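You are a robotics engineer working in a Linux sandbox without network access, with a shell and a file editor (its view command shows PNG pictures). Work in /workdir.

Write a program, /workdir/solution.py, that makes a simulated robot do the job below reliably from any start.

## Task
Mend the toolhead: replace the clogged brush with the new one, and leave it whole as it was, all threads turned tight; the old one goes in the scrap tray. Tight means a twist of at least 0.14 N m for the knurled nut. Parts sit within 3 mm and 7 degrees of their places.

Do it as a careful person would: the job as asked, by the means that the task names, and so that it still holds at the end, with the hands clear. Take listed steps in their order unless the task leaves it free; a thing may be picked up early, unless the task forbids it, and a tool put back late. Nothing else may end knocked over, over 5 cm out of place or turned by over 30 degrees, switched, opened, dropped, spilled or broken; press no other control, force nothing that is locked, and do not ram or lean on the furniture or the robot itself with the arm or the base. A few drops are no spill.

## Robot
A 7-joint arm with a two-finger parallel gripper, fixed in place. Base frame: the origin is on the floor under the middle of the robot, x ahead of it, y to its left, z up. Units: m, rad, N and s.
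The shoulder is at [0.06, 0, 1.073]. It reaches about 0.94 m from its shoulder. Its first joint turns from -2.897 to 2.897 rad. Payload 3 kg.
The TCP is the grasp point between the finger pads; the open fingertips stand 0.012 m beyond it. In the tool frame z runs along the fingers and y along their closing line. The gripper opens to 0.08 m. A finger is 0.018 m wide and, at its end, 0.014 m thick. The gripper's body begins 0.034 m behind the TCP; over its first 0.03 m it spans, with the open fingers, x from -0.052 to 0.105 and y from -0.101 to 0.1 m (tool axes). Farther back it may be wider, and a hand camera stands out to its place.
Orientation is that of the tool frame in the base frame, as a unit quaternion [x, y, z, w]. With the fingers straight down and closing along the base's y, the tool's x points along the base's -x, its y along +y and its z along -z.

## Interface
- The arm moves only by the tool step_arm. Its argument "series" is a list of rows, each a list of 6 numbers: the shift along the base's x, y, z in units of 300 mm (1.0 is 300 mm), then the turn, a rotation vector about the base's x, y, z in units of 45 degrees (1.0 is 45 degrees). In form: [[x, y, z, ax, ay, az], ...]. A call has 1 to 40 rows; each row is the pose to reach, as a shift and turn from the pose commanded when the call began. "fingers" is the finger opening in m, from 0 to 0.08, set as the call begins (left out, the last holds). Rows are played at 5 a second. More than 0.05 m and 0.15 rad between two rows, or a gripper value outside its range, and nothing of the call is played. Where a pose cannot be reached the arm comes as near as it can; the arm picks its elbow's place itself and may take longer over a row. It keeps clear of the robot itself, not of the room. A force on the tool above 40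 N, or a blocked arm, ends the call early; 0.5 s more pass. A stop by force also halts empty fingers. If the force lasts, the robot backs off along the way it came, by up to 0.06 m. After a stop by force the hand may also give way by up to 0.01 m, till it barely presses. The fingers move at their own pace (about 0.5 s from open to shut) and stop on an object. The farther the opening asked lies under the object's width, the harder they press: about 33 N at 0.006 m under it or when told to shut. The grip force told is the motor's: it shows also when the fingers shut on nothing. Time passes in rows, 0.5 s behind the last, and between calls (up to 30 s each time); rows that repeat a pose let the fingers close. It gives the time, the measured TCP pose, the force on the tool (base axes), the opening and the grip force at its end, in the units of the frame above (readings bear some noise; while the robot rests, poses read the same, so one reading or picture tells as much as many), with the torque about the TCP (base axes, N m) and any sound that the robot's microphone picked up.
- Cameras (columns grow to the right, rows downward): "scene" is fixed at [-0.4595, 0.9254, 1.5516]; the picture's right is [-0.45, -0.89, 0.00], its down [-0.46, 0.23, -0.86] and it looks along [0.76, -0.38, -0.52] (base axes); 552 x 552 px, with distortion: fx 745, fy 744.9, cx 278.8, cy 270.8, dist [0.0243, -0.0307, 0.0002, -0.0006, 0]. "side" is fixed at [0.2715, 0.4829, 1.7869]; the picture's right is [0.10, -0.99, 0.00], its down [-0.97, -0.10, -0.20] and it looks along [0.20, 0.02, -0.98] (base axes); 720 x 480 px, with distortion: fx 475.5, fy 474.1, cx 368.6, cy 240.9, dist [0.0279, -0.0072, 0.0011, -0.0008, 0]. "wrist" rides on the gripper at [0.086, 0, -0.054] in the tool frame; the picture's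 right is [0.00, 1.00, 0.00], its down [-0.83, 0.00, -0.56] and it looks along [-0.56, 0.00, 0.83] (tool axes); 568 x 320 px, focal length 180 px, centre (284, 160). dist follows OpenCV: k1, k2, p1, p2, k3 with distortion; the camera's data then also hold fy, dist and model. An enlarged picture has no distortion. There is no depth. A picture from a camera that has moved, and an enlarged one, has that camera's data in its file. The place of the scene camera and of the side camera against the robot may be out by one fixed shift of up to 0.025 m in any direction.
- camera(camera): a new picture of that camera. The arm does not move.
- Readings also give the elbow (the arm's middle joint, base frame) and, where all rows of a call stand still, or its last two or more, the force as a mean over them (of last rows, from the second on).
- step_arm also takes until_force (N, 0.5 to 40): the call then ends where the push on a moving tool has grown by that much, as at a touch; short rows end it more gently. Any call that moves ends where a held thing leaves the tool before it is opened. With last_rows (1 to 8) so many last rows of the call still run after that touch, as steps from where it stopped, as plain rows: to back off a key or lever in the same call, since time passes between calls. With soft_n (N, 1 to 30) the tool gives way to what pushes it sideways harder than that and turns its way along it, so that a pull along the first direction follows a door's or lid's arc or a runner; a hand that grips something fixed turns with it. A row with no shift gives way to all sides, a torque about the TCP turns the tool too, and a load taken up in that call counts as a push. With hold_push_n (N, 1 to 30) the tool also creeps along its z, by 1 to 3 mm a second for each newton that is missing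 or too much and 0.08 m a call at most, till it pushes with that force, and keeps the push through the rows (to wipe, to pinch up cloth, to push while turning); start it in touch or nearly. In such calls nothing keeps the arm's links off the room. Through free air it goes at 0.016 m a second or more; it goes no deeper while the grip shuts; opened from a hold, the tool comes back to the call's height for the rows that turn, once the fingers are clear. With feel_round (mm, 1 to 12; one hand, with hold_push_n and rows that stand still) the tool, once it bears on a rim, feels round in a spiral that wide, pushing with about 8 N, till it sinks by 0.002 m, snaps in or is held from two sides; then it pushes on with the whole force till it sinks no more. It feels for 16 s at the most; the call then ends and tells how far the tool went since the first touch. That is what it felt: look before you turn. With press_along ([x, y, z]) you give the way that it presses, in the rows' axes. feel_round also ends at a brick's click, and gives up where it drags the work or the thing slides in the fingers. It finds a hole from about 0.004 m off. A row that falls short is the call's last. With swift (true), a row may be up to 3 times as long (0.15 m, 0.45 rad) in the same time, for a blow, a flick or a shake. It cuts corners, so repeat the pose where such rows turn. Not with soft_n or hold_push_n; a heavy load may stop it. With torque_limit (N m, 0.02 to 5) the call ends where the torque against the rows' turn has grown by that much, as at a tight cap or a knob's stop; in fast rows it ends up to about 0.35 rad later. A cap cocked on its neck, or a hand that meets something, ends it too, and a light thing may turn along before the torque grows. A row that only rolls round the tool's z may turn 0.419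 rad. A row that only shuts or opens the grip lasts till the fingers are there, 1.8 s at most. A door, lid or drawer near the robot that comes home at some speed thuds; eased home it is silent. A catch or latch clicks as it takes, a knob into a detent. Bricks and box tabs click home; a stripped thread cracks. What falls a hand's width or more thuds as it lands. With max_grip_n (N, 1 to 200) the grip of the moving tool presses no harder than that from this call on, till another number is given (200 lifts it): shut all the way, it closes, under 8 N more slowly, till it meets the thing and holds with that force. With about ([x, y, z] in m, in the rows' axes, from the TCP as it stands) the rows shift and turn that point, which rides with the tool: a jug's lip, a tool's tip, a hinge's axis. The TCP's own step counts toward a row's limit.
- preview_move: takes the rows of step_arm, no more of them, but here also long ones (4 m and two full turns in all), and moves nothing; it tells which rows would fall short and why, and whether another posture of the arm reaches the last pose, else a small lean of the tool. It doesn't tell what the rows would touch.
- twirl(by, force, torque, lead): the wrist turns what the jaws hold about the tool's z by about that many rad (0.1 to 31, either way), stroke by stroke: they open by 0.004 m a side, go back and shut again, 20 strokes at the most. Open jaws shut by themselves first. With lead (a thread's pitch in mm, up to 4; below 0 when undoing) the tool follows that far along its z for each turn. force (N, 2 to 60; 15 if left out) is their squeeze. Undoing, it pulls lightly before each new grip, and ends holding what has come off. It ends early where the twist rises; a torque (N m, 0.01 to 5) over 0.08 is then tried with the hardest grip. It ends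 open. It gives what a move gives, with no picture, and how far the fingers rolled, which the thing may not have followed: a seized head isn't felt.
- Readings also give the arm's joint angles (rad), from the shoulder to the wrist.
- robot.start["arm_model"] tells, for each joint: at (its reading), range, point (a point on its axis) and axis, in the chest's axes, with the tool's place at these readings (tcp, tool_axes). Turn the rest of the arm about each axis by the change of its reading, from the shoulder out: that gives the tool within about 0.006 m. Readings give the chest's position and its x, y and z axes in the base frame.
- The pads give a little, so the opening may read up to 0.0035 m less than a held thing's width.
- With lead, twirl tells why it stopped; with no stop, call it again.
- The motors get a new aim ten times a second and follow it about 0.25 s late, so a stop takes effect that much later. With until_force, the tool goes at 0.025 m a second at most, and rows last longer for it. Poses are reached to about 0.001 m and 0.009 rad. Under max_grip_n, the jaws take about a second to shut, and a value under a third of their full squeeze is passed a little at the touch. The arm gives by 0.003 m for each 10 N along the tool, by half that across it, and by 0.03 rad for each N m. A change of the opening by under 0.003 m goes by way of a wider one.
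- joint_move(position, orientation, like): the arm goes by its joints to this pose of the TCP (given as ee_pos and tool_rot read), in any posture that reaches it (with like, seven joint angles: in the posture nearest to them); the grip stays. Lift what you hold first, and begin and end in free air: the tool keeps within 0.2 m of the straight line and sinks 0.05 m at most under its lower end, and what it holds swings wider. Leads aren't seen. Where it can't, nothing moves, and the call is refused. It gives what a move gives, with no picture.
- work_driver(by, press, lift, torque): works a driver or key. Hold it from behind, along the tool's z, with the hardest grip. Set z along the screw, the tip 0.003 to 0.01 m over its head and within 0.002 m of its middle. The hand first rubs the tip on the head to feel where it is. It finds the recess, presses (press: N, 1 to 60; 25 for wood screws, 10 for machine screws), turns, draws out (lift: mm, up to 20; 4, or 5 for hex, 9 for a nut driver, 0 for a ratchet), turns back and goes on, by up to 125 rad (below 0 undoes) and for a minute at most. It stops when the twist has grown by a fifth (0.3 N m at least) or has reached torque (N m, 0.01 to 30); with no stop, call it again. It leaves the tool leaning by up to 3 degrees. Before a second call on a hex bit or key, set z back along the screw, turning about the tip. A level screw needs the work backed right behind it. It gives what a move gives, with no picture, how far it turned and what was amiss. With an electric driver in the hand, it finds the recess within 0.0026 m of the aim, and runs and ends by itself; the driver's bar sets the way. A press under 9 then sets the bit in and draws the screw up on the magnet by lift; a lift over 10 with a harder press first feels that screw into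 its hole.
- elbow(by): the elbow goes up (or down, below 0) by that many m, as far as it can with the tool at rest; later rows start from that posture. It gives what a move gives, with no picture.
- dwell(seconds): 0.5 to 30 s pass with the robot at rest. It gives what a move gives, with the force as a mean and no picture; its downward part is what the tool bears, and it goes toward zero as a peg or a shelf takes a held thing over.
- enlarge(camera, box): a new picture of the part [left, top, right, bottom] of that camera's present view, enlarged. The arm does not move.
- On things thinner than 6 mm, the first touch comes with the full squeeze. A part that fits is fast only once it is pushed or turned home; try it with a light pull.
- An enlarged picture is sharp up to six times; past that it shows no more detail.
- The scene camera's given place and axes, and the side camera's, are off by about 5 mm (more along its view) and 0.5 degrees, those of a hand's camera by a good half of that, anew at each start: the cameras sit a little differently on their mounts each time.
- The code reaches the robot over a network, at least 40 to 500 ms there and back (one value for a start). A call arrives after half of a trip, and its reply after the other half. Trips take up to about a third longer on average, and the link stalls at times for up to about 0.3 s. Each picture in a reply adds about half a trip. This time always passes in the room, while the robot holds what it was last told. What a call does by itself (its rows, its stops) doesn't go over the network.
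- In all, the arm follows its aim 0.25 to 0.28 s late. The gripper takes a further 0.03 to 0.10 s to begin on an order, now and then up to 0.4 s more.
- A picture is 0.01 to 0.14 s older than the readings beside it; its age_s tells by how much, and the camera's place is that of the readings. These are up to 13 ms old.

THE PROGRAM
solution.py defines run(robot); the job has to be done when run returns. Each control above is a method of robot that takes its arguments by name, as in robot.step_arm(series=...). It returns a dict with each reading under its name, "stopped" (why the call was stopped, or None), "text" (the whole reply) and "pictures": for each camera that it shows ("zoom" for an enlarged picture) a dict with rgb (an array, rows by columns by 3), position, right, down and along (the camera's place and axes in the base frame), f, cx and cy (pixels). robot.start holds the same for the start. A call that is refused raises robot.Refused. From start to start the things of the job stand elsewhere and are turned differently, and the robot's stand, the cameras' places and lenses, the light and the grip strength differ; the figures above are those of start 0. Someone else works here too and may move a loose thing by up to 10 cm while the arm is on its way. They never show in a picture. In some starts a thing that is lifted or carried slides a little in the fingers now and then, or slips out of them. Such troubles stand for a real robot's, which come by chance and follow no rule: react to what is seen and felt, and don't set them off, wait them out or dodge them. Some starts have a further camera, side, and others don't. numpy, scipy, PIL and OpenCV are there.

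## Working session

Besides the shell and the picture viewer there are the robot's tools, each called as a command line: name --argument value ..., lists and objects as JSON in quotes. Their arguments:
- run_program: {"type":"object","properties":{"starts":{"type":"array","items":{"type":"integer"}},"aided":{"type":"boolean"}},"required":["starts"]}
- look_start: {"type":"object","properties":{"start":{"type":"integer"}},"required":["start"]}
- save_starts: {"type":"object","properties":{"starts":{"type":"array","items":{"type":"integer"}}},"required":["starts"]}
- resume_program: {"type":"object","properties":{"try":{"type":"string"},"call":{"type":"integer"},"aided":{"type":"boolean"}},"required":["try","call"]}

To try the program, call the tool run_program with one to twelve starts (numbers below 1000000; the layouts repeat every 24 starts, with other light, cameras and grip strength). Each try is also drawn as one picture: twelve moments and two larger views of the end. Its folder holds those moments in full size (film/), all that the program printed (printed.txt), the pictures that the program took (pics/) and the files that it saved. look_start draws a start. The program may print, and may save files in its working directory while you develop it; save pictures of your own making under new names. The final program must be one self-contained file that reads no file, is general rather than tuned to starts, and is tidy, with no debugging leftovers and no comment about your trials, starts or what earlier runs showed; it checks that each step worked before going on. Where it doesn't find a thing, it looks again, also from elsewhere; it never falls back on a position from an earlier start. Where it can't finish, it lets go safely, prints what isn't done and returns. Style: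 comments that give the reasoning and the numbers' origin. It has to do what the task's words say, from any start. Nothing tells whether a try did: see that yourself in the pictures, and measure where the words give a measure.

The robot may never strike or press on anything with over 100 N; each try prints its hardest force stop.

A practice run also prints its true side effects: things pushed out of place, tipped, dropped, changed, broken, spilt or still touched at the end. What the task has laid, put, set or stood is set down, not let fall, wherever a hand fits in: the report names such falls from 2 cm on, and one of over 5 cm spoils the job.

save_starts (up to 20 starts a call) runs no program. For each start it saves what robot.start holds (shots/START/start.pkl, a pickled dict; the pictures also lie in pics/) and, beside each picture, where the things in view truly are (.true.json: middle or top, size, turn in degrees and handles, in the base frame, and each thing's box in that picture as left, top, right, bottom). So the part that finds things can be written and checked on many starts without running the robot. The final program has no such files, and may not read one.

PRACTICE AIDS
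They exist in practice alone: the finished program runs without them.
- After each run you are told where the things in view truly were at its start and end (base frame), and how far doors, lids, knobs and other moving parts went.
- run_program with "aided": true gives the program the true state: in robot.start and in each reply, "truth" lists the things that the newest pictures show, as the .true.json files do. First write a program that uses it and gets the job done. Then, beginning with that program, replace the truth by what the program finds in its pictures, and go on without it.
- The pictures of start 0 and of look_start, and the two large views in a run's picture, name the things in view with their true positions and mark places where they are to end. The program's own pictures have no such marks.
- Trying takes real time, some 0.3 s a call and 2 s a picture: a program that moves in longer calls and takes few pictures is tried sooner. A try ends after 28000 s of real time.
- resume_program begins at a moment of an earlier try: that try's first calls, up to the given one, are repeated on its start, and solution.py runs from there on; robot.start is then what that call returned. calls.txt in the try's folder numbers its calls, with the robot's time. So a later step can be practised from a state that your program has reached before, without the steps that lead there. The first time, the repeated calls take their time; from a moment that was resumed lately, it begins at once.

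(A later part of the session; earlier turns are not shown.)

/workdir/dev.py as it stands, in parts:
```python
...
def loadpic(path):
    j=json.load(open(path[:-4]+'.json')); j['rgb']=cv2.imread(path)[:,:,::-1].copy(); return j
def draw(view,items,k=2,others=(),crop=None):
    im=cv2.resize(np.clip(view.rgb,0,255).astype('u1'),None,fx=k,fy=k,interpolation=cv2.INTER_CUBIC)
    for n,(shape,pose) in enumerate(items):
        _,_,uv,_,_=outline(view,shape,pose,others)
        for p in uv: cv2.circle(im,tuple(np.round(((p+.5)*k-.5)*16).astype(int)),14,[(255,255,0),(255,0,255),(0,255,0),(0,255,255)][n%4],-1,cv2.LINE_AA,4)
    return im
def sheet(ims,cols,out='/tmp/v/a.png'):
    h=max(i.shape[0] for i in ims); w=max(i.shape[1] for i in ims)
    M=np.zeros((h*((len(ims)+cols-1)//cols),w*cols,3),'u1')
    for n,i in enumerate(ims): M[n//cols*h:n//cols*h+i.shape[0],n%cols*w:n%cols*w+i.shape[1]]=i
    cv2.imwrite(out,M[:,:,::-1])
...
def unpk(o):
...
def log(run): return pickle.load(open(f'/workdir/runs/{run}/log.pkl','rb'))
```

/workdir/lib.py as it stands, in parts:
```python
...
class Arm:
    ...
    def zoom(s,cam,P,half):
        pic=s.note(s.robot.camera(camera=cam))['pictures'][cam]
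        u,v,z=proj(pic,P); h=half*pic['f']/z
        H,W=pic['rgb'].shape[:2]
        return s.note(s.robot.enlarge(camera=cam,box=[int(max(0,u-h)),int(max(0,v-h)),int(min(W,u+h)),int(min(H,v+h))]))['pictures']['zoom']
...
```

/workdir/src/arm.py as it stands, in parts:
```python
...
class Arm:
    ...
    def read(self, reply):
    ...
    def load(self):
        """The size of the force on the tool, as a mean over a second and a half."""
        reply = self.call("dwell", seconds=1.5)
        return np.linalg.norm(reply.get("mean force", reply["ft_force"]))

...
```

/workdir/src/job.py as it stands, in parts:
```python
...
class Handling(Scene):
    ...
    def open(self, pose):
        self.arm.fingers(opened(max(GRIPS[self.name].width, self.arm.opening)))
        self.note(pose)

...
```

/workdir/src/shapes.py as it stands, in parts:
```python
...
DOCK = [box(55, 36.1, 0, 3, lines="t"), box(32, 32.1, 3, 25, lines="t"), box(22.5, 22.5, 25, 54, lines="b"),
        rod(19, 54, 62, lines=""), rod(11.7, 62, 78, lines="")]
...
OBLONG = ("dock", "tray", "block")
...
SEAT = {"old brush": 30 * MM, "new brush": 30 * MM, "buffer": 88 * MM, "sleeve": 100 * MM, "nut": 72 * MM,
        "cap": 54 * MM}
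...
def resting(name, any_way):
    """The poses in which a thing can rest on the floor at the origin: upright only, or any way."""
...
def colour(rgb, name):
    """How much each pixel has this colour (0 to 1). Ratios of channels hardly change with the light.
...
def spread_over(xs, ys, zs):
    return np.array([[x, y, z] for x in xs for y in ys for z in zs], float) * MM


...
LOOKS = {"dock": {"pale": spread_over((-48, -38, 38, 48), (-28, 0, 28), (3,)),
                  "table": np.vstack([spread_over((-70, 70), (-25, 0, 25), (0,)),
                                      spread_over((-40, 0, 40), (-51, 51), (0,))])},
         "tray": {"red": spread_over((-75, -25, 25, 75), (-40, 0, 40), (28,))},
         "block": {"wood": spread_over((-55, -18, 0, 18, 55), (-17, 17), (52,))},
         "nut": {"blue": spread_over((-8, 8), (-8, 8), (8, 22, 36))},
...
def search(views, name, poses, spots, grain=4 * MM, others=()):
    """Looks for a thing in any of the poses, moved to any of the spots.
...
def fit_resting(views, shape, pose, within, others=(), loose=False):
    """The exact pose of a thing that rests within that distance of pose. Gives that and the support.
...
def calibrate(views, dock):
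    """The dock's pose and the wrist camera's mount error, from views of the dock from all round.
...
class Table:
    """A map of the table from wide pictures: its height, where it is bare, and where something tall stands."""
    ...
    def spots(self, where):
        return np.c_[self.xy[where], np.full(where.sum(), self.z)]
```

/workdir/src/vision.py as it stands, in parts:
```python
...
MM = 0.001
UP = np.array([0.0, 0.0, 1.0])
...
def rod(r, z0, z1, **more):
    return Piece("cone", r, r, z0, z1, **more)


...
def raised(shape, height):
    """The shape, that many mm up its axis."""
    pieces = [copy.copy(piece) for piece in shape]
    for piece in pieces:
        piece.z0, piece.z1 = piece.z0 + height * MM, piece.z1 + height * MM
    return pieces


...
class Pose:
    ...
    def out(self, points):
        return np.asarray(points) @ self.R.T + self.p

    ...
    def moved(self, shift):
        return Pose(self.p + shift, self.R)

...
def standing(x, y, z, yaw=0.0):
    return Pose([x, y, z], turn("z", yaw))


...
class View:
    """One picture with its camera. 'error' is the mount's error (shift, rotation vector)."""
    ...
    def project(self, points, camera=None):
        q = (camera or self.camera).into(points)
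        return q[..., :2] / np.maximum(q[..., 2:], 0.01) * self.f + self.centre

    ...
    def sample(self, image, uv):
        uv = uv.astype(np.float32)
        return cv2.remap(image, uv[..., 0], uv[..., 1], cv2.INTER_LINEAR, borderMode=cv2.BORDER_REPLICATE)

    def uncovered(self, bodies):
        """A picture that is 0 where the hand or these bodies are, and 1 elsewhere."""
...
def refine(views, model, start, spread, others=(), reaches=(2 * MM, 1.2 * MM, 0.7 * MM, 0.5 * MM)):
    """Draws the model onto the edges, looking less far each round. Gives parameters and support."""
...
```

run_program --starts '[215,216,217,218,219,220,221,222,223,224,225,226]'

```text
start 215: the program ran to its end; ended at 903 s after 441 calls; force stops 0; side effects: none; picture: runs/043_start215/film.png
truly, at the start (base frame, m): new brush middle [0.297, 0.706, 0.806], turned -46.0 degrees; knurled nut middle [0.438, 0.651, 0.834], turned -45.0 degrees; storage cap middle [0.438, 0.651, 0.849], turned -45.0 degrees; clogged brush middle [0.438, 0.651, 0.832], turned -45.0 degrees; scrap tray top [0.653, 0.494, 0.744], turned -33.0 degrees
truly, at the end (base frame, m): new brush middle [0.439, 0.649, 0.832], turned -47.0 degrees; knurled nut middle [0.438, 0.65, 0.834], turned 0.0 degrees; storage cap middle [0.439, 0.65, 0.849], turned -65.0 degrees; clogged brush middle [0.652, 0.498, 0.752], turned 65.0 degrees; scrap tray top [0.654, 0.493, 0.744], turned -33.0 degrees; scrap tray middle [0.654, 0.493, 0.755], turned -33.0 degrees; toolhead body middle [0.438, 0.65, 0.783], turned -45.0 degrees
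The toolhead is mended, and the old brush is in the tray.

start 216: the program ran to its end; ended at 858 s after 399 calls; force stops 0; side effects: none; picture: runs/043_start216/film.png
truly, at the start (base frame, m): new brush middle [0.364, 0.485, 0.806], turned -29.0 degrees; knurled nut middle [0.474, 0.474, 0.834], turned -45.0 degrees; storage cap middle [0.474, 0.474, 0.849], turned -45.0 degrees; clogged brush middle [0.474, 0.474, 0.832], turned -45.0 degrees; scrap tray top [0.754, 0.394, 0.744], turned -15.0 degrees; brush block middle [0.333, 0.502, 0.766], turned -29.0 degrees
truly, at the end (base frame, m): new brush middle [0.475, 0.474, 0.832], turned -70.0 degrees; knurled nut middle [0.474, 0.474, 0.834], turned -41.0 degrees; storage cap middle [0.474, 0.474, 0.849], turned -51.0 degrees; clogged brush middle [0.753, 0.392, 0.752], turned 110.0 degrees; scrap tray top [0.755, 0.392, 0.744], turned -15.0 degrees; scrap tray middle [0.755, 0.392, 0.755], turned -15.0 degrees; toolhead body middle [0.474, 0.474, 0.783], turned -44.0 degrees; leaflet middle [0.563, 0.721, 0.873], turned -54.0 degrees; brush block middle [0.334, 0.503, 0.766], turned -29.0 degrees
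The toolhead is mended, and the old brush is in the tray.

start 217: the program ran to its end; ended at 901 s after 346 calls; force stops 0; side effects: none; picture: runs/043_start217/film.png
truly, at the start (base frame, m): new brush middle [0.297, 0.768, 0.806], turned -56.0 degrees; knurled nut middle [0.474, 0.615, 0.834], turned -45.0 degrees; storage cap middle [0.474, 0.615, 0.849], turned -45.0 degrees; clogged brush middle [0.474, 0.615, 0.832], turned -45.0 degrees; scrap tray top [0.695, 0.425, 0.744], turned -37.0 degrees; toolhead body middle [0.474, 0.615, 0.783], turned -45.0 degrees; scrap tray middle [0.695, 0.425, 0.755], turned -37.0 degrees
truly, at the end (base frame, m): new brush middle [0.297, 0.768, 0.806], turned -56.0 degrees; knurled nut middle [0.474, 0.615, 0.834], turned -45.0 degrees; storage cap middle [0.474, 0.615, 0.849], turned -45.0 degrees; clogged brush middle [0.474, 0.615, 0.832], turned -45.0 degrees; scrap tray top [0.695, 0.425, 0.744], turned -37.0 degrees; toolhead body middle [0.474, 0.615, 0.783], turned -45.0 degrees; leaflet middle [0.61, 0.884, 0.873], turned -38.0 degrees
Trouble: the dock could not be measured
Trouble: the dock could not be measured
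Trouble: the dock could not be measured
Trouble: the dock could not be measured
Trouble: the dock could not be measured
Trouble: the dock could not be measured
Trouble: the dock could not be measured
Trouble: the dock could not be measured
Trouble: the dock could not be measured
Trouble: the dock could not be measured
Trouble: the dock could not be measured
Trouble: the dock could not be measured
Trouble: the dock could not be measured
Trouble: the dock could not be measured
Trouble: the dock could not be measured
Stopping: too many tries
Not done: all of the job

start 218: the program ran to its end; ended at 1057 s after 534 calls; force stops 1, the hardest at 40 N; side effects: none; picture: runs/043_start218/film.png
truly, at the start (base frame, m): new brush middle [0.406, 0.696, 0.806], turned -13.0 degrees; knurled nut middle [0.438, 0.509, 0.834], turned -45.0 degrees; storage cap middle [0.438, 0.509, 0.849], turned -45.0 degrees; clogged brush middle [0.438, 0.509, 0.832], turned -45.0 degrees; scrap tray top [0.559, 0.382, 0.744], turned -18.0 degrees; scrap tray middle [0.559, 0.382, 0.755], turned -18.0 degrees; toolhead body middle [0.438, 0.509, 0.783], turned -45.0 degrees
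truly, at the end (base frame, m): new brush middle [0.438, 0.51, 0.832], turned -47.0 degrees; knurled nut middle [0.438, 0.509, 0.834], turned -38.0 degrees; storage cap middle [0.438, 0.509, 0.849], turned 54.0 degrees; clogged brush middle [0.56, 0.38, 0.752], turned -110.0 degrees; scrap tray top [0.558, 0.382, 0.744], turned -19.0 degrees; scrap tray middle [0.558, 0.382, 0.755], turned -19.0 degrees; toolhead body middle [0.438, 0.509, 0.783], turned -45.0 degrees; brush block middle [0.372, 0.705, 0.766], turned -13.0 degrees
Trouble: a part slipped from the fingers
Trouble: a part slipped from the fingers
The toolhead is mended, and the old brush is in the tray.

start 219: the program ran to its end; ended at 878 s after 431 calls; force stops 0; side effects: none; picture: runs/043_start219/film.png
truly, at the start (base frame, m): new brush middle [0.47, 0.591, 0.806], turned -57.0 degrees; knurled nut middle [0.474, 0.474, 0.834], turned -45.0 degrees; storage cap middle [0.474, 0.474, 0.849], turned -45.0 degrees; clogged brush middle [0.474, 0.474, 0.832], turned -45.0 degrees; scrap tray top [0.544, 0.29, 0.744], turned -23.0 degrees
truly, at the end (base frame, m): new brush middle [0.474, 0.475, 0.832], turned -52.0 degrees; knurled nut middle [0.474, 0.474, 0.834], turned -43.0 degrees; storage cap middle [0.474, 0.474, 0.849], turned -54.0 degrees; clogged brush middle [0.543, 0.295, 0.752], turned 71.0 degrees; scrap tray top [0.545, 0.291, 0.744], turned -23.0 degrees; scrap tray middle [0.545, 0.291, 0.755], turned -23.0 degrees; toolhead body middle [0.474, 0.474, 0.783], turned -45.0 degrees; brush block middle [0.451, 0.62, 0.766], turned -57.0 degrees
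The toolhead is mended, and the old brush is in the tray.

start 220: the program ran to its end; ended at 899 s after 407 calls; force stops 0; side effects: none; picture: runs/043_start220/film.png
truly, at the start (base frame, m): new brush middle [0.453, 0.61, 0.806], turned -50.0 degrees; knurled nut middle [0.58, 0.58, 0.834], turned -45.0 degrees; storage cap middle [0.58, 0.58, 0.849], turned -45.0 degrees; clogged brush middle [0.58, 0.58, 0.832], turned -45.0 degrees; scrap tray top [0.776, 0.434, 0.744], turned -17.0 degrees
truly, at the end (base frame, m): new brush middle [0.579, 0.581, 0.832], turned -23.0 degrees; knurled nut middle [0.58, 0.58, 0.834], turned -13.0 degrees; storage cap middle [0.58, 0.58, 0.849], turned -25.0 degrees; clogged brush middle [0.773, 0.435, 0.752], turned 86.0 degrees; scrap tray top [0.777, 0.434, 0.744], turned -17.0 degrees; scrap tray middle [0.777, 0.434, 0.755], turned -17.0 degrees; toolhead body middle [0.58, 0.58, 0.783], turned -44.0 degrees; brush block middle [0.43, 0.637, 0.766], turned -50.0 degrees
The toolhead is mended, and the old brush is in the tray.

start 221: the program ran to its end; ended at 751 s after 403 calls; force stops 0; side effects: none; picture: runs/043_start221/film.png
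truly, at the start (base frame, m): new brush middle [0.434, 0.784, 0.806], turned -40.0 degrees; knurled nut middle [0.509, 0.58, 0.834], turned -45.0 degrees; storage cap middle [0.509, 0.58, 0.849], turned -45.0 degrees; clogged brush middle [0.509, 0.58, 0.832], turned -45.0 degrees; scrap tray top [0.703, 0.353, 0.744], turned -22.0 degrees; scrap tray middle [0.703, 0.353, 0.755], turned -22.0 degrees
truly, at the end (base frame, m): new brush middle [0.508, 0.581, 0.832], turned -53.0 degrees; knurled nut middle [0.509, 0.58, 0.834], turned -76.0 degrees; storage cap middle [0.509, 0.58, 0.849], turned -43.0 degrees; clogged brush middle [0.7, 0.355, 0.752], turned 67.0 degrees; scrap tray top [0.703, 0.354, 0.744], turned -22.0 degrees; scrap tray middle [0.703, 0.354, 0.755], turned -22.0 degrees; toolhead body middle [0.509, 0.58, 0.783], turned -45.0 degrees; leaflet middle [0.726, 0.662, 0.873], turned -46.0 degrees
The toolhead is mended, and the old brush is in the tray.

start 222: the program ran to its end; ended at 786 s after 440 calls; force stops 0; side effects: none; picture: runs/043_start222/film.png
truly, at the start (base frame, m): new brush middle [0.396, 0.672, 0.806], turned -34.0 degrees; knurled nut middle [0.544, 0.615, 0.834], turned -45.0 degrees; storage cap middle [0.544, 0.615, 0.849], turned -45.0 degrees; clogged brush middle [0.544, 0.615, 0.832], turned -45.0 degrees; scrap tray top [0.62, 0.39, 0.744], turned -57.0 degrees; scrap tray middle [0.62, 0.39, 0.755], turned -57.0 degrees
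truly, at the end (base frame, m): new brush middle [0.544, 0.614, 0.832], turned -15.0 degrees; knurled nut middle [0.544, 0.616, 0.834], turned 11.0 degrees; storage cap middle [0.544, 0.616, 0.849], turned -35.0 degrees; clogged brush middle [0.617, 0.393, 0.752], turned 39.0 degrees; scrap tray top [0.619, 0.388, 0.744], turned -57.0 degrees; scrap tray middle [0.619, 0.388, 0.755], turned -57.0 degrees; toolhead body middle [0.544, 0.616, 0.783], turned -45.0 degrees; brush block middle [0.367, 0.691, 0.766], turned -34.0 degrees
The toolhead is mended, and the old brush is in the tray.

start 223: the program ran to its end; ended at 759 s after 414 calls; force stops 0; side effects: none; picture: runs/043_start223/film.png
truly, at the start (base frame, m): new brush middle [0.579, 0.628, 0.806], turned -23.0 degrees; knurled nut middle [0.58, 0.509, 0.834], turned -45.0 degrees; storage cap middle [0.58, 0.509, 0.849], turned -45.0 degrees; clogged brush middle [0.58, 0.509, 0.832], turned -45.0 degrees; scrap tray top [0.743, 0.33, 0.744], turned -34.0 degrees; toolhead body middle [0.58, 0.509, 0.783], turned -45.0 degrees; brush block middle [0.547, 0.642, 0.766], turned -23.0 degrees
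truly, at the end (base frame, m): new brush middle [0.58, 0.508, 0.832], turned -25.0 degrees; knurled nut middle [0.58, 0.509, 0.834], turned -16.0 degrees; storage cap middle [0.58, 0.509, 0.849], turned -65.0 degrees; clogged brush middle [0.744, 0.336, 0.752], turned 46.0 degrees; scrap tray top [0.744, 0.33, 0.744], turned -34.0 degrees; scrap tray middle [0.744, 0.33, 0.755], turned -34.0 degrees; toolhead body middle [0.58, 0.509, 0.783], turned -45.0 degrees; brush block middle [0.547, 0.642, 0.766], turned -23.0 degrees; leaflet middle [0.757, 0.709, 0.873], turned -45.0 degrees
The toolhead is mended, and the old brush is in the tray.

start 224: the program ran to its end; ended at 808 s after 414 calls; force stops 0; side effects: none; picture: runs/043_start224/film.png
truly, at the start (base frame, m): new brush middle [0.447, 0.751, 0.806], turned -40.0 degrees; knurled nut middle [0.474, 0.474, 0.834], turned -45.0 degrees; storage cap middle [0.474, 0.474, 0.849], turned -45.0 degrees; clogged brush middle [0.474, 0.474, 0.832], turned -45.0 degrees; scrap tray top [0.634, 0.336, 0.744], turned -64.0 degrees
truly, at the end (base frame, m): new brush middle [0.473, 0.474, 0.832], turned -68.0 degrees; knurled nut middle [0.474, 0.474, 0.834], turned -1.0 degrees; storage cap middle [0.474, 0.474, 0.849], turned -54.0 degrees; clogged brush middle [0.632, 0.341, 0.752], turned 34.0 degrees; scrap tray top [0.635, 0.336, 0.744], turned -64.0 degrees; scrap tray middle [0.635, 0.336, 0.755], turned -64.0 degrees; toolhead body middle [0.474, 0.474, 0.783], turned -45.0 degrees; leaflet middle [0.762, 0.624, 0.873], turned -49.0 degrees
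The toolhead is mended, and the old brush is in the tray.

start 225: the program ran to its end; ended at 885 s after 485 calls; force stops 0; side effects: none; picture: runs/043_start225/film.png
truly, at the start (base frame, m): new brush middle [0.365, 0.582, 0.806], turned -49.0 degrees; knurled nut middle [0.509, 0.438, 0.834], turned -45.0 degrees; storage cap middle [0.509, 0.438, 0.849], turned -45.0 degrees; clogged brush middle [0.509, 0.438, 0.832], turned -45.0 degrees; scrap tray top [0.738, 0.173, 0.744], turned -10.0 degrees; toolhead body middle [0.509, 0.438, 0.783], turned -45.0 degrees; brush block middle [0.342, 0.609, 0.766], turned -49.0 degrees
truly, at the end (base frame, m): new brush middle [0.509, 0.439, 0.832], turned -55.0 degrees; knurled nut middle [0.509, 0.438, 0.834], turned -56.0 degrees; storage cap middle [0.509, 0.438, 0.849], turned -119.0 degrees; clogged brush middle [0.733, 0.173, 0.752], turned -163.0 degrees; scrap tray top [0.74, 0.176, 0.744], turned -9.0 degrees; scrap tray middle [0.74, 0.176, 0.755], turned -9.0 degrees; toolhead body middle [0.509, 0.438, 0.783], turned -45.0 degrees; leaflet middle [0.768, 0.51, 0.873], turned -45.0 degrees
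Trouble: a part slipped from the fingers
The toolhead is mended, and the old brush is in the tray.

start 226: the program ran to its end; ended at 812 s after 405 calls; force stops 0; side effects: none; picture: runs/043_start226/film.png
truly, at the start (base frame, m): new brush middle [0.326, 0.521, 0.806], turned -84.0 degrees; knurled nut middle [0.438, 0.438, 0.834], turned -45.0 degrees; storage cap middle [0.438, 0.438, 0.849], turned -45.0 degrees; clogged brush middle [0.438, 0.438, 0.832], turned -45.0 degrees; scrap tray top [0.672, 0.322, 0.744], turned -70.0 degrees; toolhead body middle [0.438, 0.438, 0.783], turned -45.0 degrees; brush block middle [0.322, 0.555, 0.766], turned -84.0 degrees; scrap tray middle [0.672, 0.322, 0.755], turned -70.0 degrees
truly, at the end (base frame, m): new brush middle [0.438, 0.439, 0.832], turned -86.0 degrees; knurled nut middle [0.438, 0.439, 0.834], turned -9.0 degrees; storage cap middle [0.438, 0.439, 0.849], turned -64.0 degrees; clogged brush middle [0.668, 0.324, 0.752], turned 61.0 degrees; scrap tray top [0.672, 0.322, 0.744], turned -70.0 degrees; scrap tray middle [0.672, 0.322, 0.755], turned -70.0 degrees; toolhead body middle [0.438, 0.439, 0.783], turned -45.0 degrees; brush block middle [0.322, 0.555, 0.766], turned -84.0 degrees
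The toolhead is mended, and the old brush is in the tray.
```

```bash
cd /workdir; ls runs/043_start217 runs/043_start217/pics | head -50; head -30 runs/043_start217/calls.txt | cut -c1-200; cat /tmp/m.py
```

```text
runs/043_start217:
calls.txt
film
film.png
pics
printed.txt
solution.py

runs/043_start217/pics:
000_scene.json
000_scene.png
000_side.json
000_side.png
000_wrist.json
000_wrist.png
003_wrist.json
003_wrist.png
006_wrist.json
006_wrist.png
008_wrist.json
008_wrist.png
011_zoom.json
011_zoom.png
013_zoom.json
013_zoom.png
016_zoom.json
016_zoom.png
018_zoom.json
018_zoom.png
021_zoom.json
021_zoom.png
023_zoom.json
023_zoom.png
024_wrist.json
024_wrist.png
032_wrist.json
032_wrist.png
035_wrist.json
035_wrist.png
037_wrist.json
037_wrist.png
040_zoom.json
040_zoom.png
042_zoom.json
042_zoom.png
045_zoom.json
045_zoom.png
047_zoom.json
047_zoom.png
050_zoom.json
1 1.6 s step_arm
2 4.3 s step_arm
3 4.4 s camera
4 6.8 s step_arm
5 6.9 s camera
6 9.2 s step_arm
7 9.4 s camera
8 32.0 s step_arm
9 32.2 s enlarge
10 35.1 s step_arm
11 35.2 s enlarge
12 39.8 s step_arm
13 39.9 s enlarge
14 44.2 s step_arm
15 44.4 s enlarge
16 47.3 s step_arm
17 47.4 s enlarge
18 50.0 s step_arm
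19 50.1 s enlarge
20 50.3 s camera
21 56.5 s step_arm
22 57.5 s elbow
23 58.3 s step_arm
24 63.0 s step_arm
25 67.6 s step_arm
26 67.8 s camera
27 70.1 s step_arm
28 70.2 s camera
29 72.7 s step_arm
30 72.8 s camera
import sys,cv2,numpy as np
fs=sys.argv[2:]; cols=int(sys.argv[1])
ims=[cv2.resize(cv2.imread(f),(568,320)) for f in fs]
for i,f in zip(ims,fs): cv2.putText(i,f.split('/')[-1],(3,16),0,.55,(255,255,255),1,cv2.LINE_AA)
ims+= [ims[0]*0]*(-len(ims)%cols)
cv2.imwrite('/tmp/v/a.png',np.vstack([np.hstack(ims[i:i+cols]) for i in range(0,len(ims),cols)]))
```

View /workdir/runs/043_start217/film.png

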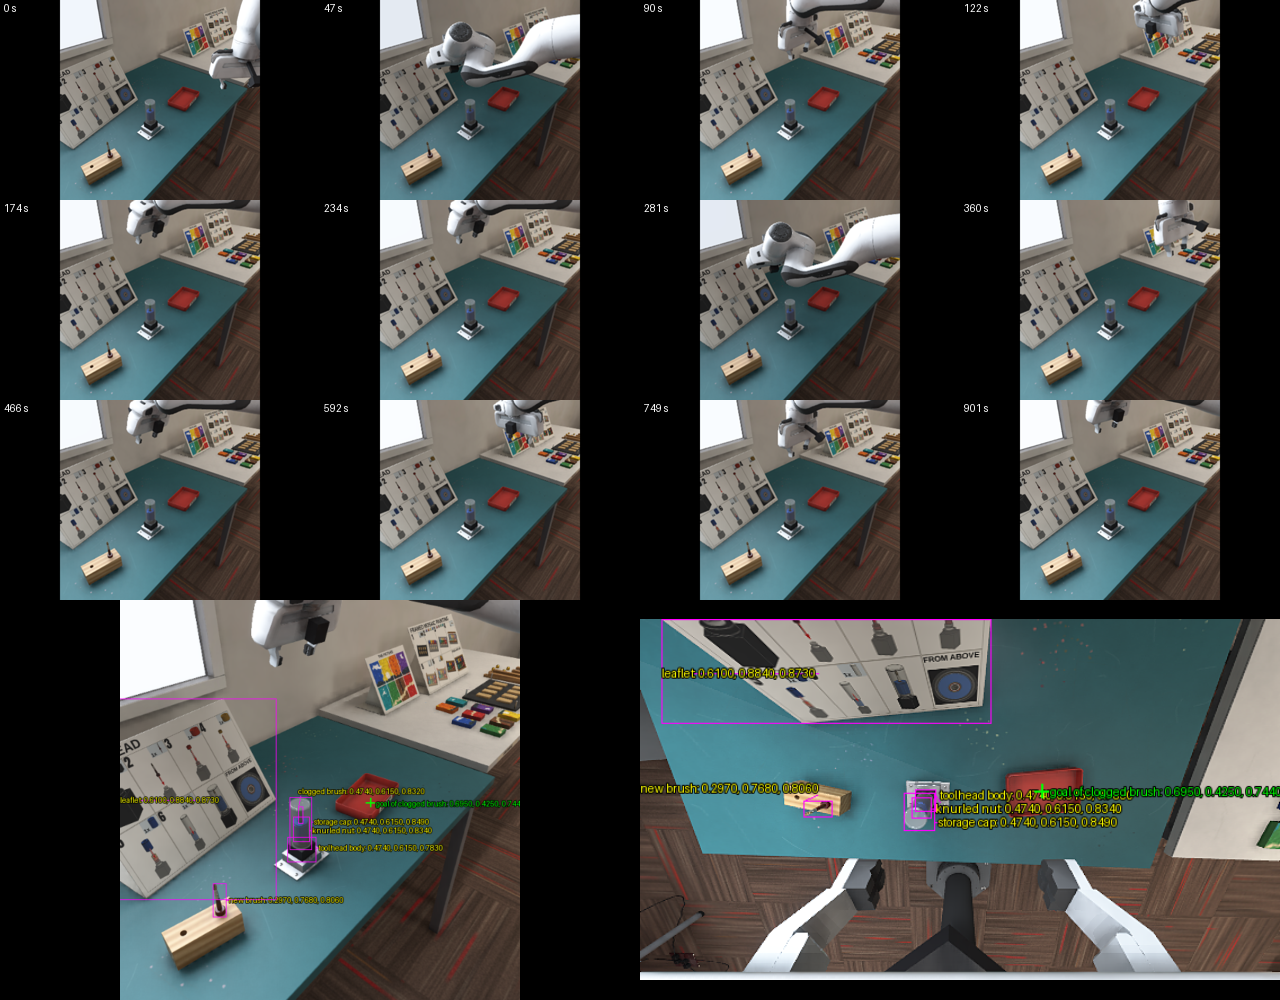

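```bash
cd /workdir && cat > /tmp/d217.py <<'E'
import sys,glob,time; sys.path.insert(0,'/workdir')
from dev import *
class Trouble(Exception): pass
import dev; dev.Trouble=Trouble
R='runs/043_start217/pics/'
print(open(R+'011_zoom.json').read()[:600])
V=lambda n: View(loadpic(glob.glob(R+'%03d_*.png'%n)[0]),0.08,np.zeros(6))
zs=[V(n) for n in (11,13,16,18,21,23)]
true=standing(.474,.615,.74,np.radians(-45))
shape = DOCK + raised([rod(22.5, 0, 109, lines="")], SEAT["cap"] / MM)
ims=[]
for v in zs:
    res=[]
    for rise in np.arange(-3,4)*.012:
        pose,_=fit_resting([v],shape,true.moved(rise*UP),20*MM)
        res.append(refine([v], lambda x: (shape, standing(*x), None), [*pose.p, pose.yaw], [5 * MM] * 3 + [0.05]))
    x,f=max(res,key=lambda r:r[1]); print(np.round([r[1] for r in res],2),x)
    ims.append(draw(v,[(shape,standing(*x))],k=1))
d,e,f=calibrate(zs,true); print(d.p,d.yaw,e,f)
sheet(ims,2)
E
python /tmp/d217.py
```

```text
{"position": [0.4986, 0.5055, 1.1373], "right": [-0.7588, 0.6514, 0.0067], "down": [0.5413, 0.6248, 0.5627], "along": [0.3623, 0.4306, -0.8266], "f": 920.5, "cx": 291.7, "cy": 67.9, "age_s": 0.018}
[0. 0. 0. 0. 0. 0. 0.] [ 0.454   0.595   0.704  -0.8854]
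[0. 0. 0. 0. 0. 0. 0.] [ 0.454   0.595   0.704  -0.8854]
[0. 0. 0. 0. 0. 0. 0.] [ 0.454   0.595   0.704  -0.8854]
[0. 0. 0. 0. 0. 0. 0.] [ 0.454   0.595   0.704  -0.8854]
[0. 0. 0. 0. 0. 0. 0.] [ 0.454   0.595   0.704  -0.8854]
[0. 0. 0. 0. 0. 0. 0.] [ 0.454   0.595   0.704  -0.8854]
[0.474 0.615 0.74 ] -0.7853981633974484 [0. 0. 0. 0. 0. 0.] 0.0
```

View /tmp/v/a.png

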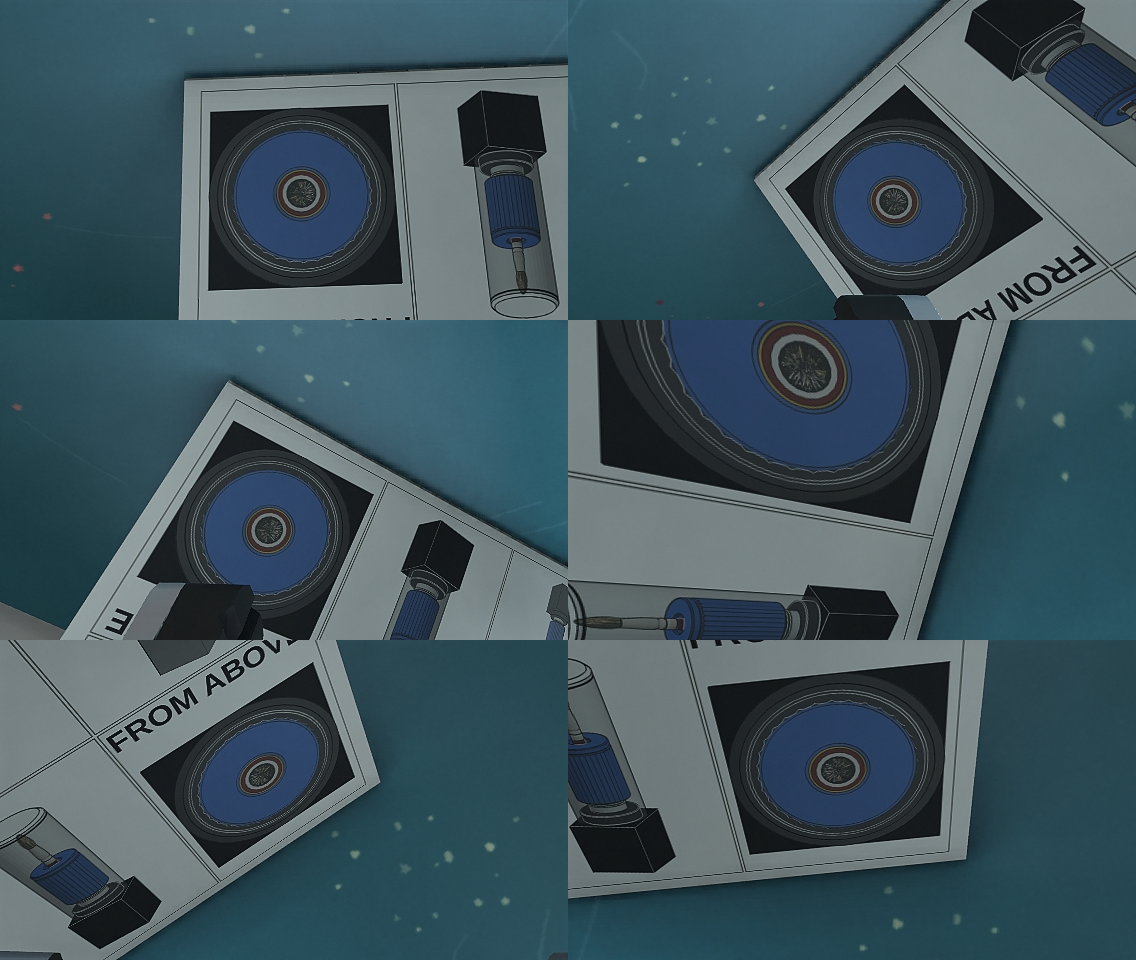

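```bash
cd /workdir && cat > /tmp/d217b.py <<'E'
import sys,glob,time,json; sys.path.insert(0,'/workdir')
from dev import *
import dev
R='runs/043_start217/pics/'
V=lambda n: View(loadpic(glob.glob(R+'%03d_*.png'%n)[0]),0.08,np.zeros(6))
views=[V(n) for n in (3,6,8)]
sh=np.array([.06,0,1.073])
t=Table(views,sh); print(t.z)
isl=t.top&(t.to_clutter<.012)&ndimage.binary_dilation(t.bare,iterations=16)
for name in OBLONG:
    print(name,[(f.p.round(3),round(f.yaw,2)) for f in search(views,name,resting(name,False),t.spots(isl),t.CELL)])
ims=[]
for v in views:
    ims+= [v.rgb.astype('u1')]+[np.repeat((colour(v.rgb,c)*255).astype('u1')[...,None],3,2) for c in ('table','pale')]
zs=sorted(glob.glob(R+'*zoom.png'))[::6]
ims+=[cv2.imread(f)[:,:,::-1] for f in zs[:6]]
sheet(ims,3)
E
python /tmp/d217b.py
```

```text
0.7530000000000001
dock [(array([0.69 , 0.73 , 0.753]), np.float64(2.49))]
tray [(array([0.685, 0.425, 0.753]), np.float64(2.49)), (array([0.725, 0.395, 0.753]), np.float64(2.49))]
block [(array([0.29 , 0.78 , 0.753]), np.float64(2.09)), (array([0.305, 0.75 , 0.753]), np.float64(2.09))]
```

View /tmp/v/a.png

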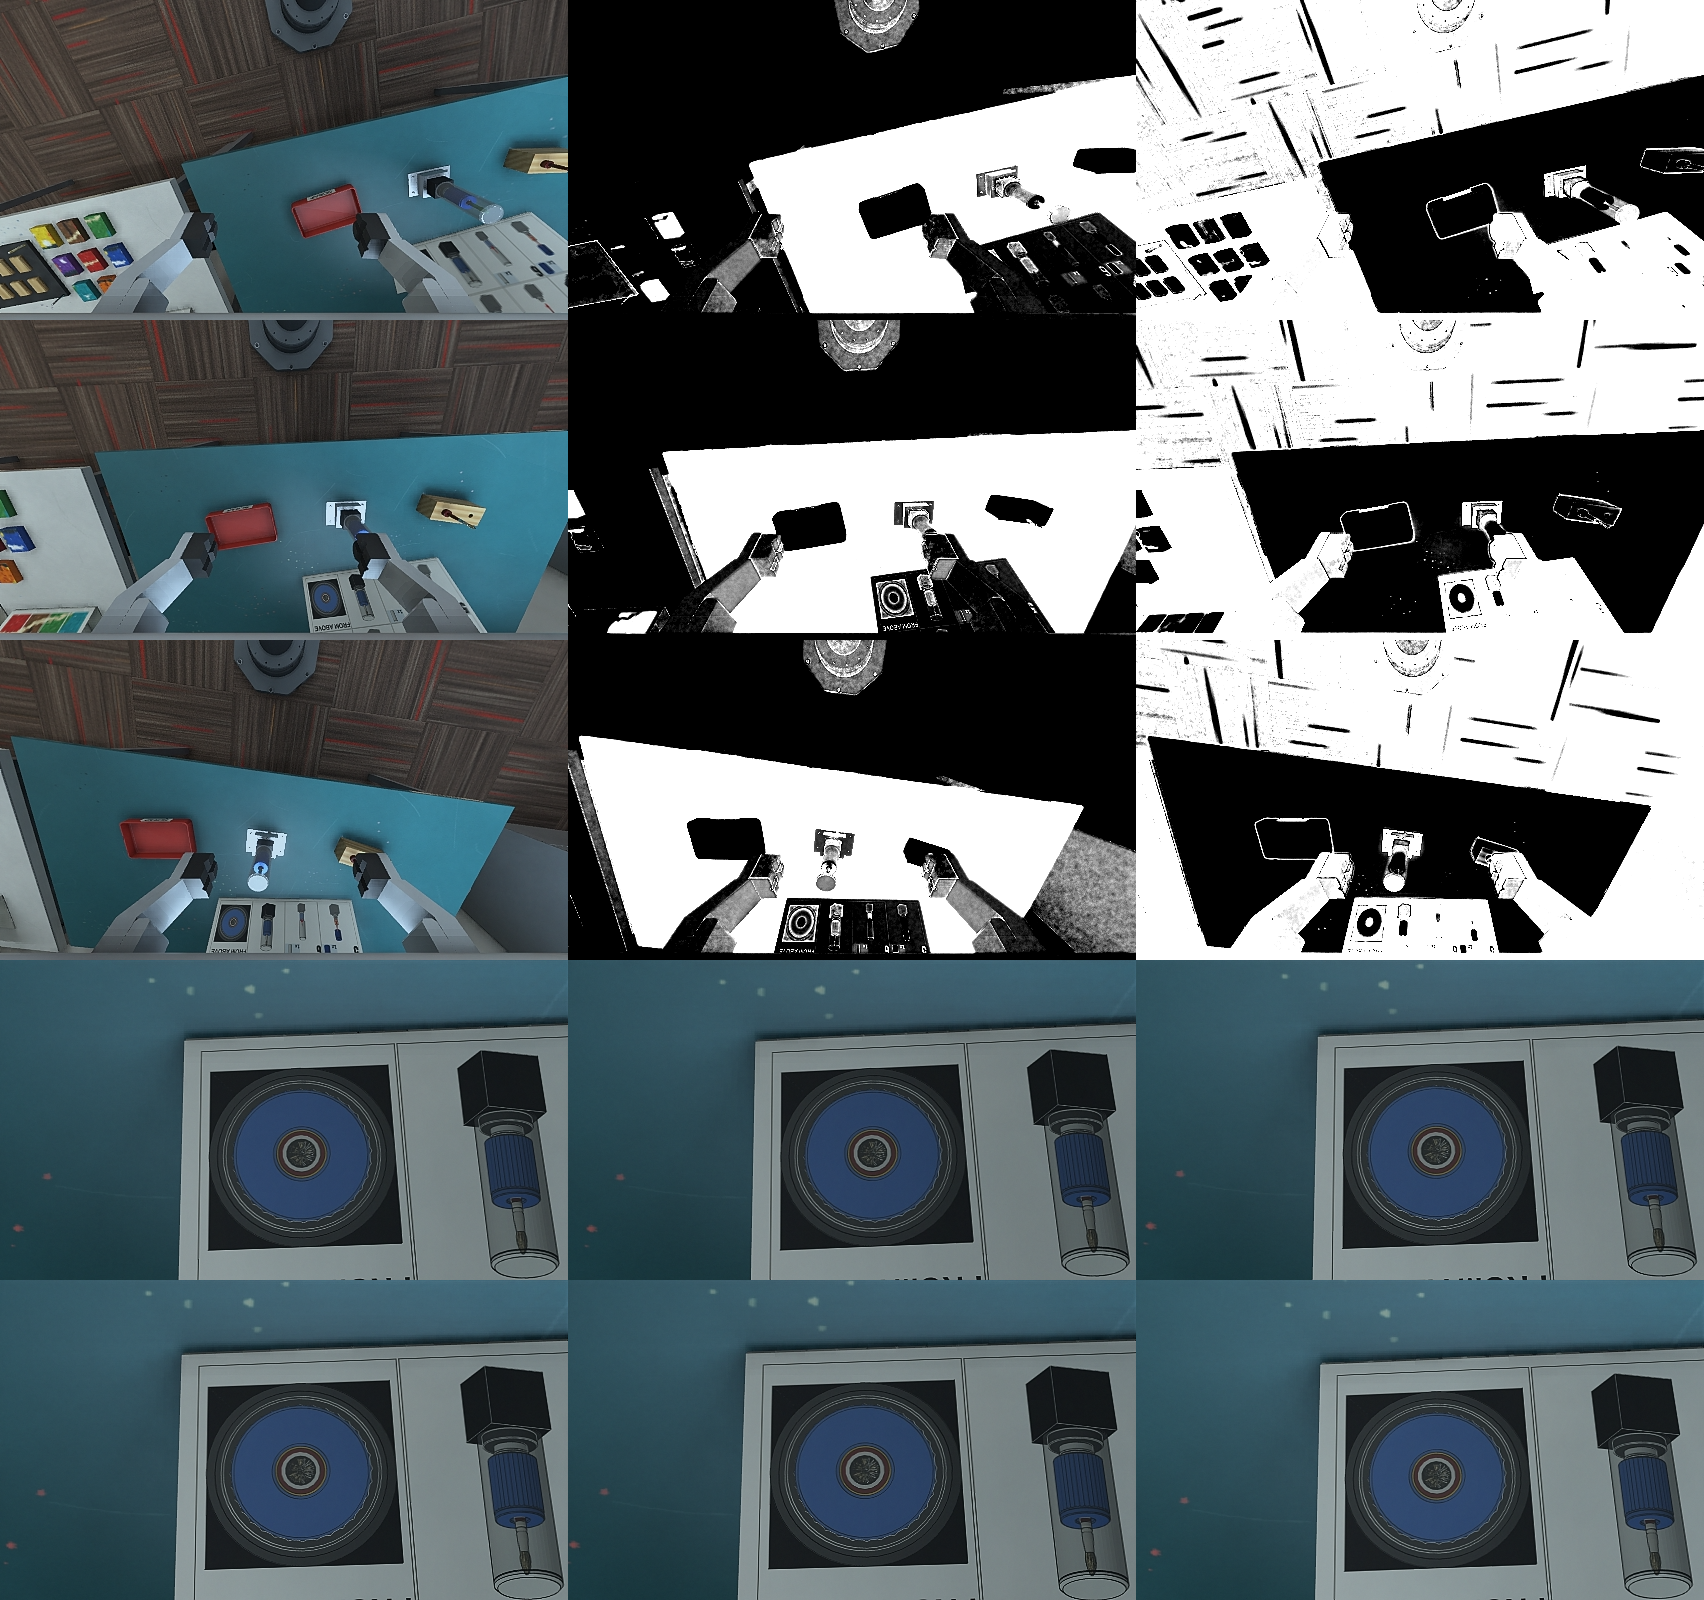

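```bash
cd /workdir && ls runs/*/log.pkl | wc -l; cat > /tmp/sv.py <<'E'
import sys,glob,time,json,os; sys.path.insert(0,'/workdir')
from dev import *
import re
S={}
for f in sorted(glob.glob('runs/0[34]*/log.pkl')):
    run=f.split('/')[1]; k=int(run.split('start')[1].split('_')[0])
    if k in S: continue
    try: L=log(run)
    except Exception as e: continue
    for e in L:
        if e[0]=='table':
            d=e[2]; S[k]=dict(views=[(v[1],v[2]) for v in d[0][:3]],z=d[1],sh=d[2],places=d[3]); break
for d in sorted(glob.glob('runs/04[3-9]*/pics')):
    k=int(d.split('start')[1].split('/')[0])
    fs=sorted(glob.glob(d+'/*_wrist.png'))[1:4]
    like=[s for j,s in S.items() if j%24==k%24][0]
    S[k]=dict(like,views=[(loadpic(f),.08) for f in fs])
pickle.dump(S,open('/tmp/surveys.pkl','wb')); print(len(S))
E
time python /tmp/sv.py
cat > /tmp/c1.py <<'E'
import sys; sys.path.insert(0,'/workdir')
from dev import *
S=pickle.load(open('/tmp/surveys.pkl','rb'))
def gy(rgb):
    r,g,b=np.moveaxis(rgb+4,-1,0); return np.stack([(g-r)/(g+r),(g-b)/(g+b)],-1)
R=[]
for k,s in S.items():
    vs=[View(p,o,np.zeros(6)) for p,o in s['views']]
    px=np.vstack([v.rgb.reshape(-1,3) for v in vs]); c=gy(px)
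    tab=(c[:,0]>.12)&(c[:,1]>-.17)
    fing=np.vstack([np.vstack([v.rgb[270:290,140:165].reshape(-1,3),v.rgb[270:290,403:428].reshape(-1,3)]) for v in vs])
    tip=np.vstack([np.vstack([v.rgb[222:245,192:208].reshape(-1,3),v.rgb[222:245,360:376].reshape(-1,3)]) for v in vs])
    tray=unpk(s['places']['tray']); pts=tray.out(spread_over((-50,-25,0,25,50),(-20,0,20),(4,)))
    tr=np.vstack([v.sample(v.rgb,v.project(pts)[None])[0] for v in vs])
    dock=unpk(s['places']['dock']); pts=dock.out(LOOKS['dock']['pale'])
    dk=np.vstack([v.sample(v.rgb,v.project(pts)[None])[0] for v in vs])
    bl=unpk(s['places']['block']); pts=bl.out(LOOKS['block']['wood'])
    bk=np.vstack([v.sample(v.rgb,v.project(pts)[None])[0] for v in vs])
    R.append([k,*np.median(c[tab],0),*np.median(gy(fing),0),*np.median(gy(tip),0),*np.median(gy(tr),0),*np.median(gy(dk),0),*np.median(gy(bk),0)])
R=np.array(R); np.set_printoptions(precision=3)
print('table fing tip tray dock block'); print(np.percentile(R[:,1:],[0,5,50,95,100],axis=0)); print('std',R[:,1:].std(0))
print(R[R[:,0]==217]); print(R[R[:,0]==168])
for n,j in (('table',1),('fing',3),('tip',5)):
    print(n,(R[:,1:]-np.tile(R[:,j:j+2],6)).std(0))
E
python /tmp/c1.py
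```

```text
159
114
table fing tip tray dock block
[[ 0.203 -0.081 -0.051 -0.049 -0.064 -0.062 -0.516 -0.022 -0.03  -0.05  -0.129 -0.011]
 [ 0.22  -0.063 -0.022 -0.037 -0.041 -0.033 -0.5   -0.001 -0.011 -0.041 -0.118  0.064]
 [ 0.247 -0.027  0.    -0.001 -0.011  0.    -0.46   0.045  0.007 -0.012 -0.087  0.141]
 [ 0.277  0.     0.031  0.031  0.024  0.041 -0.413  0.08   0.027  0.008 -0.024  0.185]
 [ 0.313  0.015  0.076  0.041  0.057  0.052 -0.254  0.099  0.062  0.016  0.001  0.209]]
std [0.019 0.019 0.019 0.019 0.022 0.023 0.035 0.025 0.014 0.015 0.027 0.038]
[[217.      0.313  -0.07    0.076  -0.049   0.057  -0.033  -0.358  -0.016   0.062  -0.037  -0.014   0.105]]
[[168.      0.307  -0.063   0.063  -0.042   0.051  -0.033  -0.254  -0.022   0.053  -0.036  -0.049   0.128]]
table [0.    0.    0.014 0.01  0.015 0.01  0.031 0.011 0.012 0.016 0.023 0.033]
fing [0.014 0.01  0.    0.    0.015 0.014 0.031 0.015 0.013 0.017 0.025 0.033]
tip [0.015 0.01  0.015 0.014 0.    0.    0.033 0.016 0.015 0.018 0.025 0.032]
real	0m11.465s
user	0m2.284s
sys	0m3.285s
```

```bash
cd /workdir && cat > /tmp/c2.py <<'E'
import sys,glob; sys.path.insert(0,'/workdir')
from dev import *
S=pickle.load(open('/tmp/surveys.pkl','rb'))
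def gy(rgb):
    r,g,b=np.moveaxis(rgb+4,-1,0); return np.stack([(g-r)/(g+r),(g-b)/(g+b)],-1)
def hand(v):
    m=cv2.erode(1-v.uncovered([]),np.ones((15,15)))>0
    return v.rgb[m]
R=[];ims=[]
for f in sorted(glob.glob('runs/04*/pics/000_wrist.png')):
    k=int(f.split('start')[1].split('/')[0]); s=S[k]
    v0=View(loadpic(f),.08,np.zeros(6))
    vs=[View(p,o,np.zeros(6)) for p,o in s['views']]
    px=np.vstack([v.rgb.reshape(-1,3) for v in vs]); c=gy(px)
    tab=(c[:,0]>.12)&(c[:,1]>-.17)
    allw=[View(loadpic(g),.08,np.zeros(6)) for g in sorted(glob.glob(f[:-13]+'*_wrist.png'))[:14]]
    palm=np.array([gy(np.median(v.rgb[316:319,100:468].reshape(-1,3),0)) for v in allw])
    R.append([k,*np.median(c[tab],0),*gy(np.median(hand(v0),0)),*gy(np.median(np.vstack([hand(v) for v in vs]),0)),*palm[0],*palm.mean(0),*palm.std(0)])
    if len(ims)<4 or k in(217,168): ims.append((v0.rgb*(.5+.5*cv2.erode(1-v0.uncovered([]),np.ones((15,15))))[...,None]).astype('u1'))
R=np.array(R); np.set_printoptions(precision=3)
print(R[np.argsort(R[:,1])][[0,1,2,3,20,21,22,-4,-3,-2,-1]]); print(R[:,1:].mean(0)); print(R[:,1:].std(0))
for j in (3,5,7,9): print(j,(R[:,1:3]-R[:,j:j+2]).std(0))
sheet(ims,2)
E
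python /tmp/c2.py
```

```text
[[205.      0.203   0.013  -0.075   0.053  -0.07    0.052  -0.08    0.056  -0.04    0.032   0.035   0.024]
 [185.      0.209  -0.01   -0.026   0.024  -0.04    0.028  -0.061   0.063  -0.036   0.04    0.093   0.031]
 [194.      0.221  -0.028  -0.039   0.     -0.032   0.004  -0.038  -0.004  -0.021   0.002   0.015   0.007]
 [221.      0.221  -0.024  -0.037   0.017  -0.024   0.018  -0.042   0.017  -0.013   0.016   0.029   0.015]
 [187.      0.241  -0.021  -0.036   0.039  -0.027   0.033  -0.059   0.057  -0.02    0.032   0.096   0.035]
 [191.      0.241   0.     -0.033   0.035  -0.009   0.032  -0.057   0.06   -0.033   0.053   0.065   0.023]
 [197.      0.244  -0.04   -0.012   0.004   0.017  -0.008  -0.002   0.006   0.015  -0.006   0.039   0.016]
 [219.      0.28   -0.06    0.039  -0.03    0.036  -0.022   0.038  -0.026   0.034  -0.019   0.018   0.013]
 [189.      0.29   -0.052   0.     -0.004   0.018  -0.018  -0.004   0.013   0.03   -0.008   0.113   0.033]
 [168.      0.307  -0.063   0.039  -0.018   0.038  -0.024   0.038  -0.031   0.061  -0.025   0.028   0.014]
 [217.      0.313  -0.07    0.049  -0.029   0.049  -0.029   0.025  -0.023   0.046  -0.028   0.017   0.013]]
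[ 0.247 -0.028 -0.015  0.012 -0.01   0.009 -0.028  0.019 -0.002  0.011  0.049  0.021]
[0.023 0.022 0.023 0.024 0.021 0.022 0.026 0.029 0.022 0.021 0.037 0.01 ]
3 [0.014 0.01 ]
5 [0.012 0.007]
7 [0.018 0.019]
9 [0.013 0.012]
```

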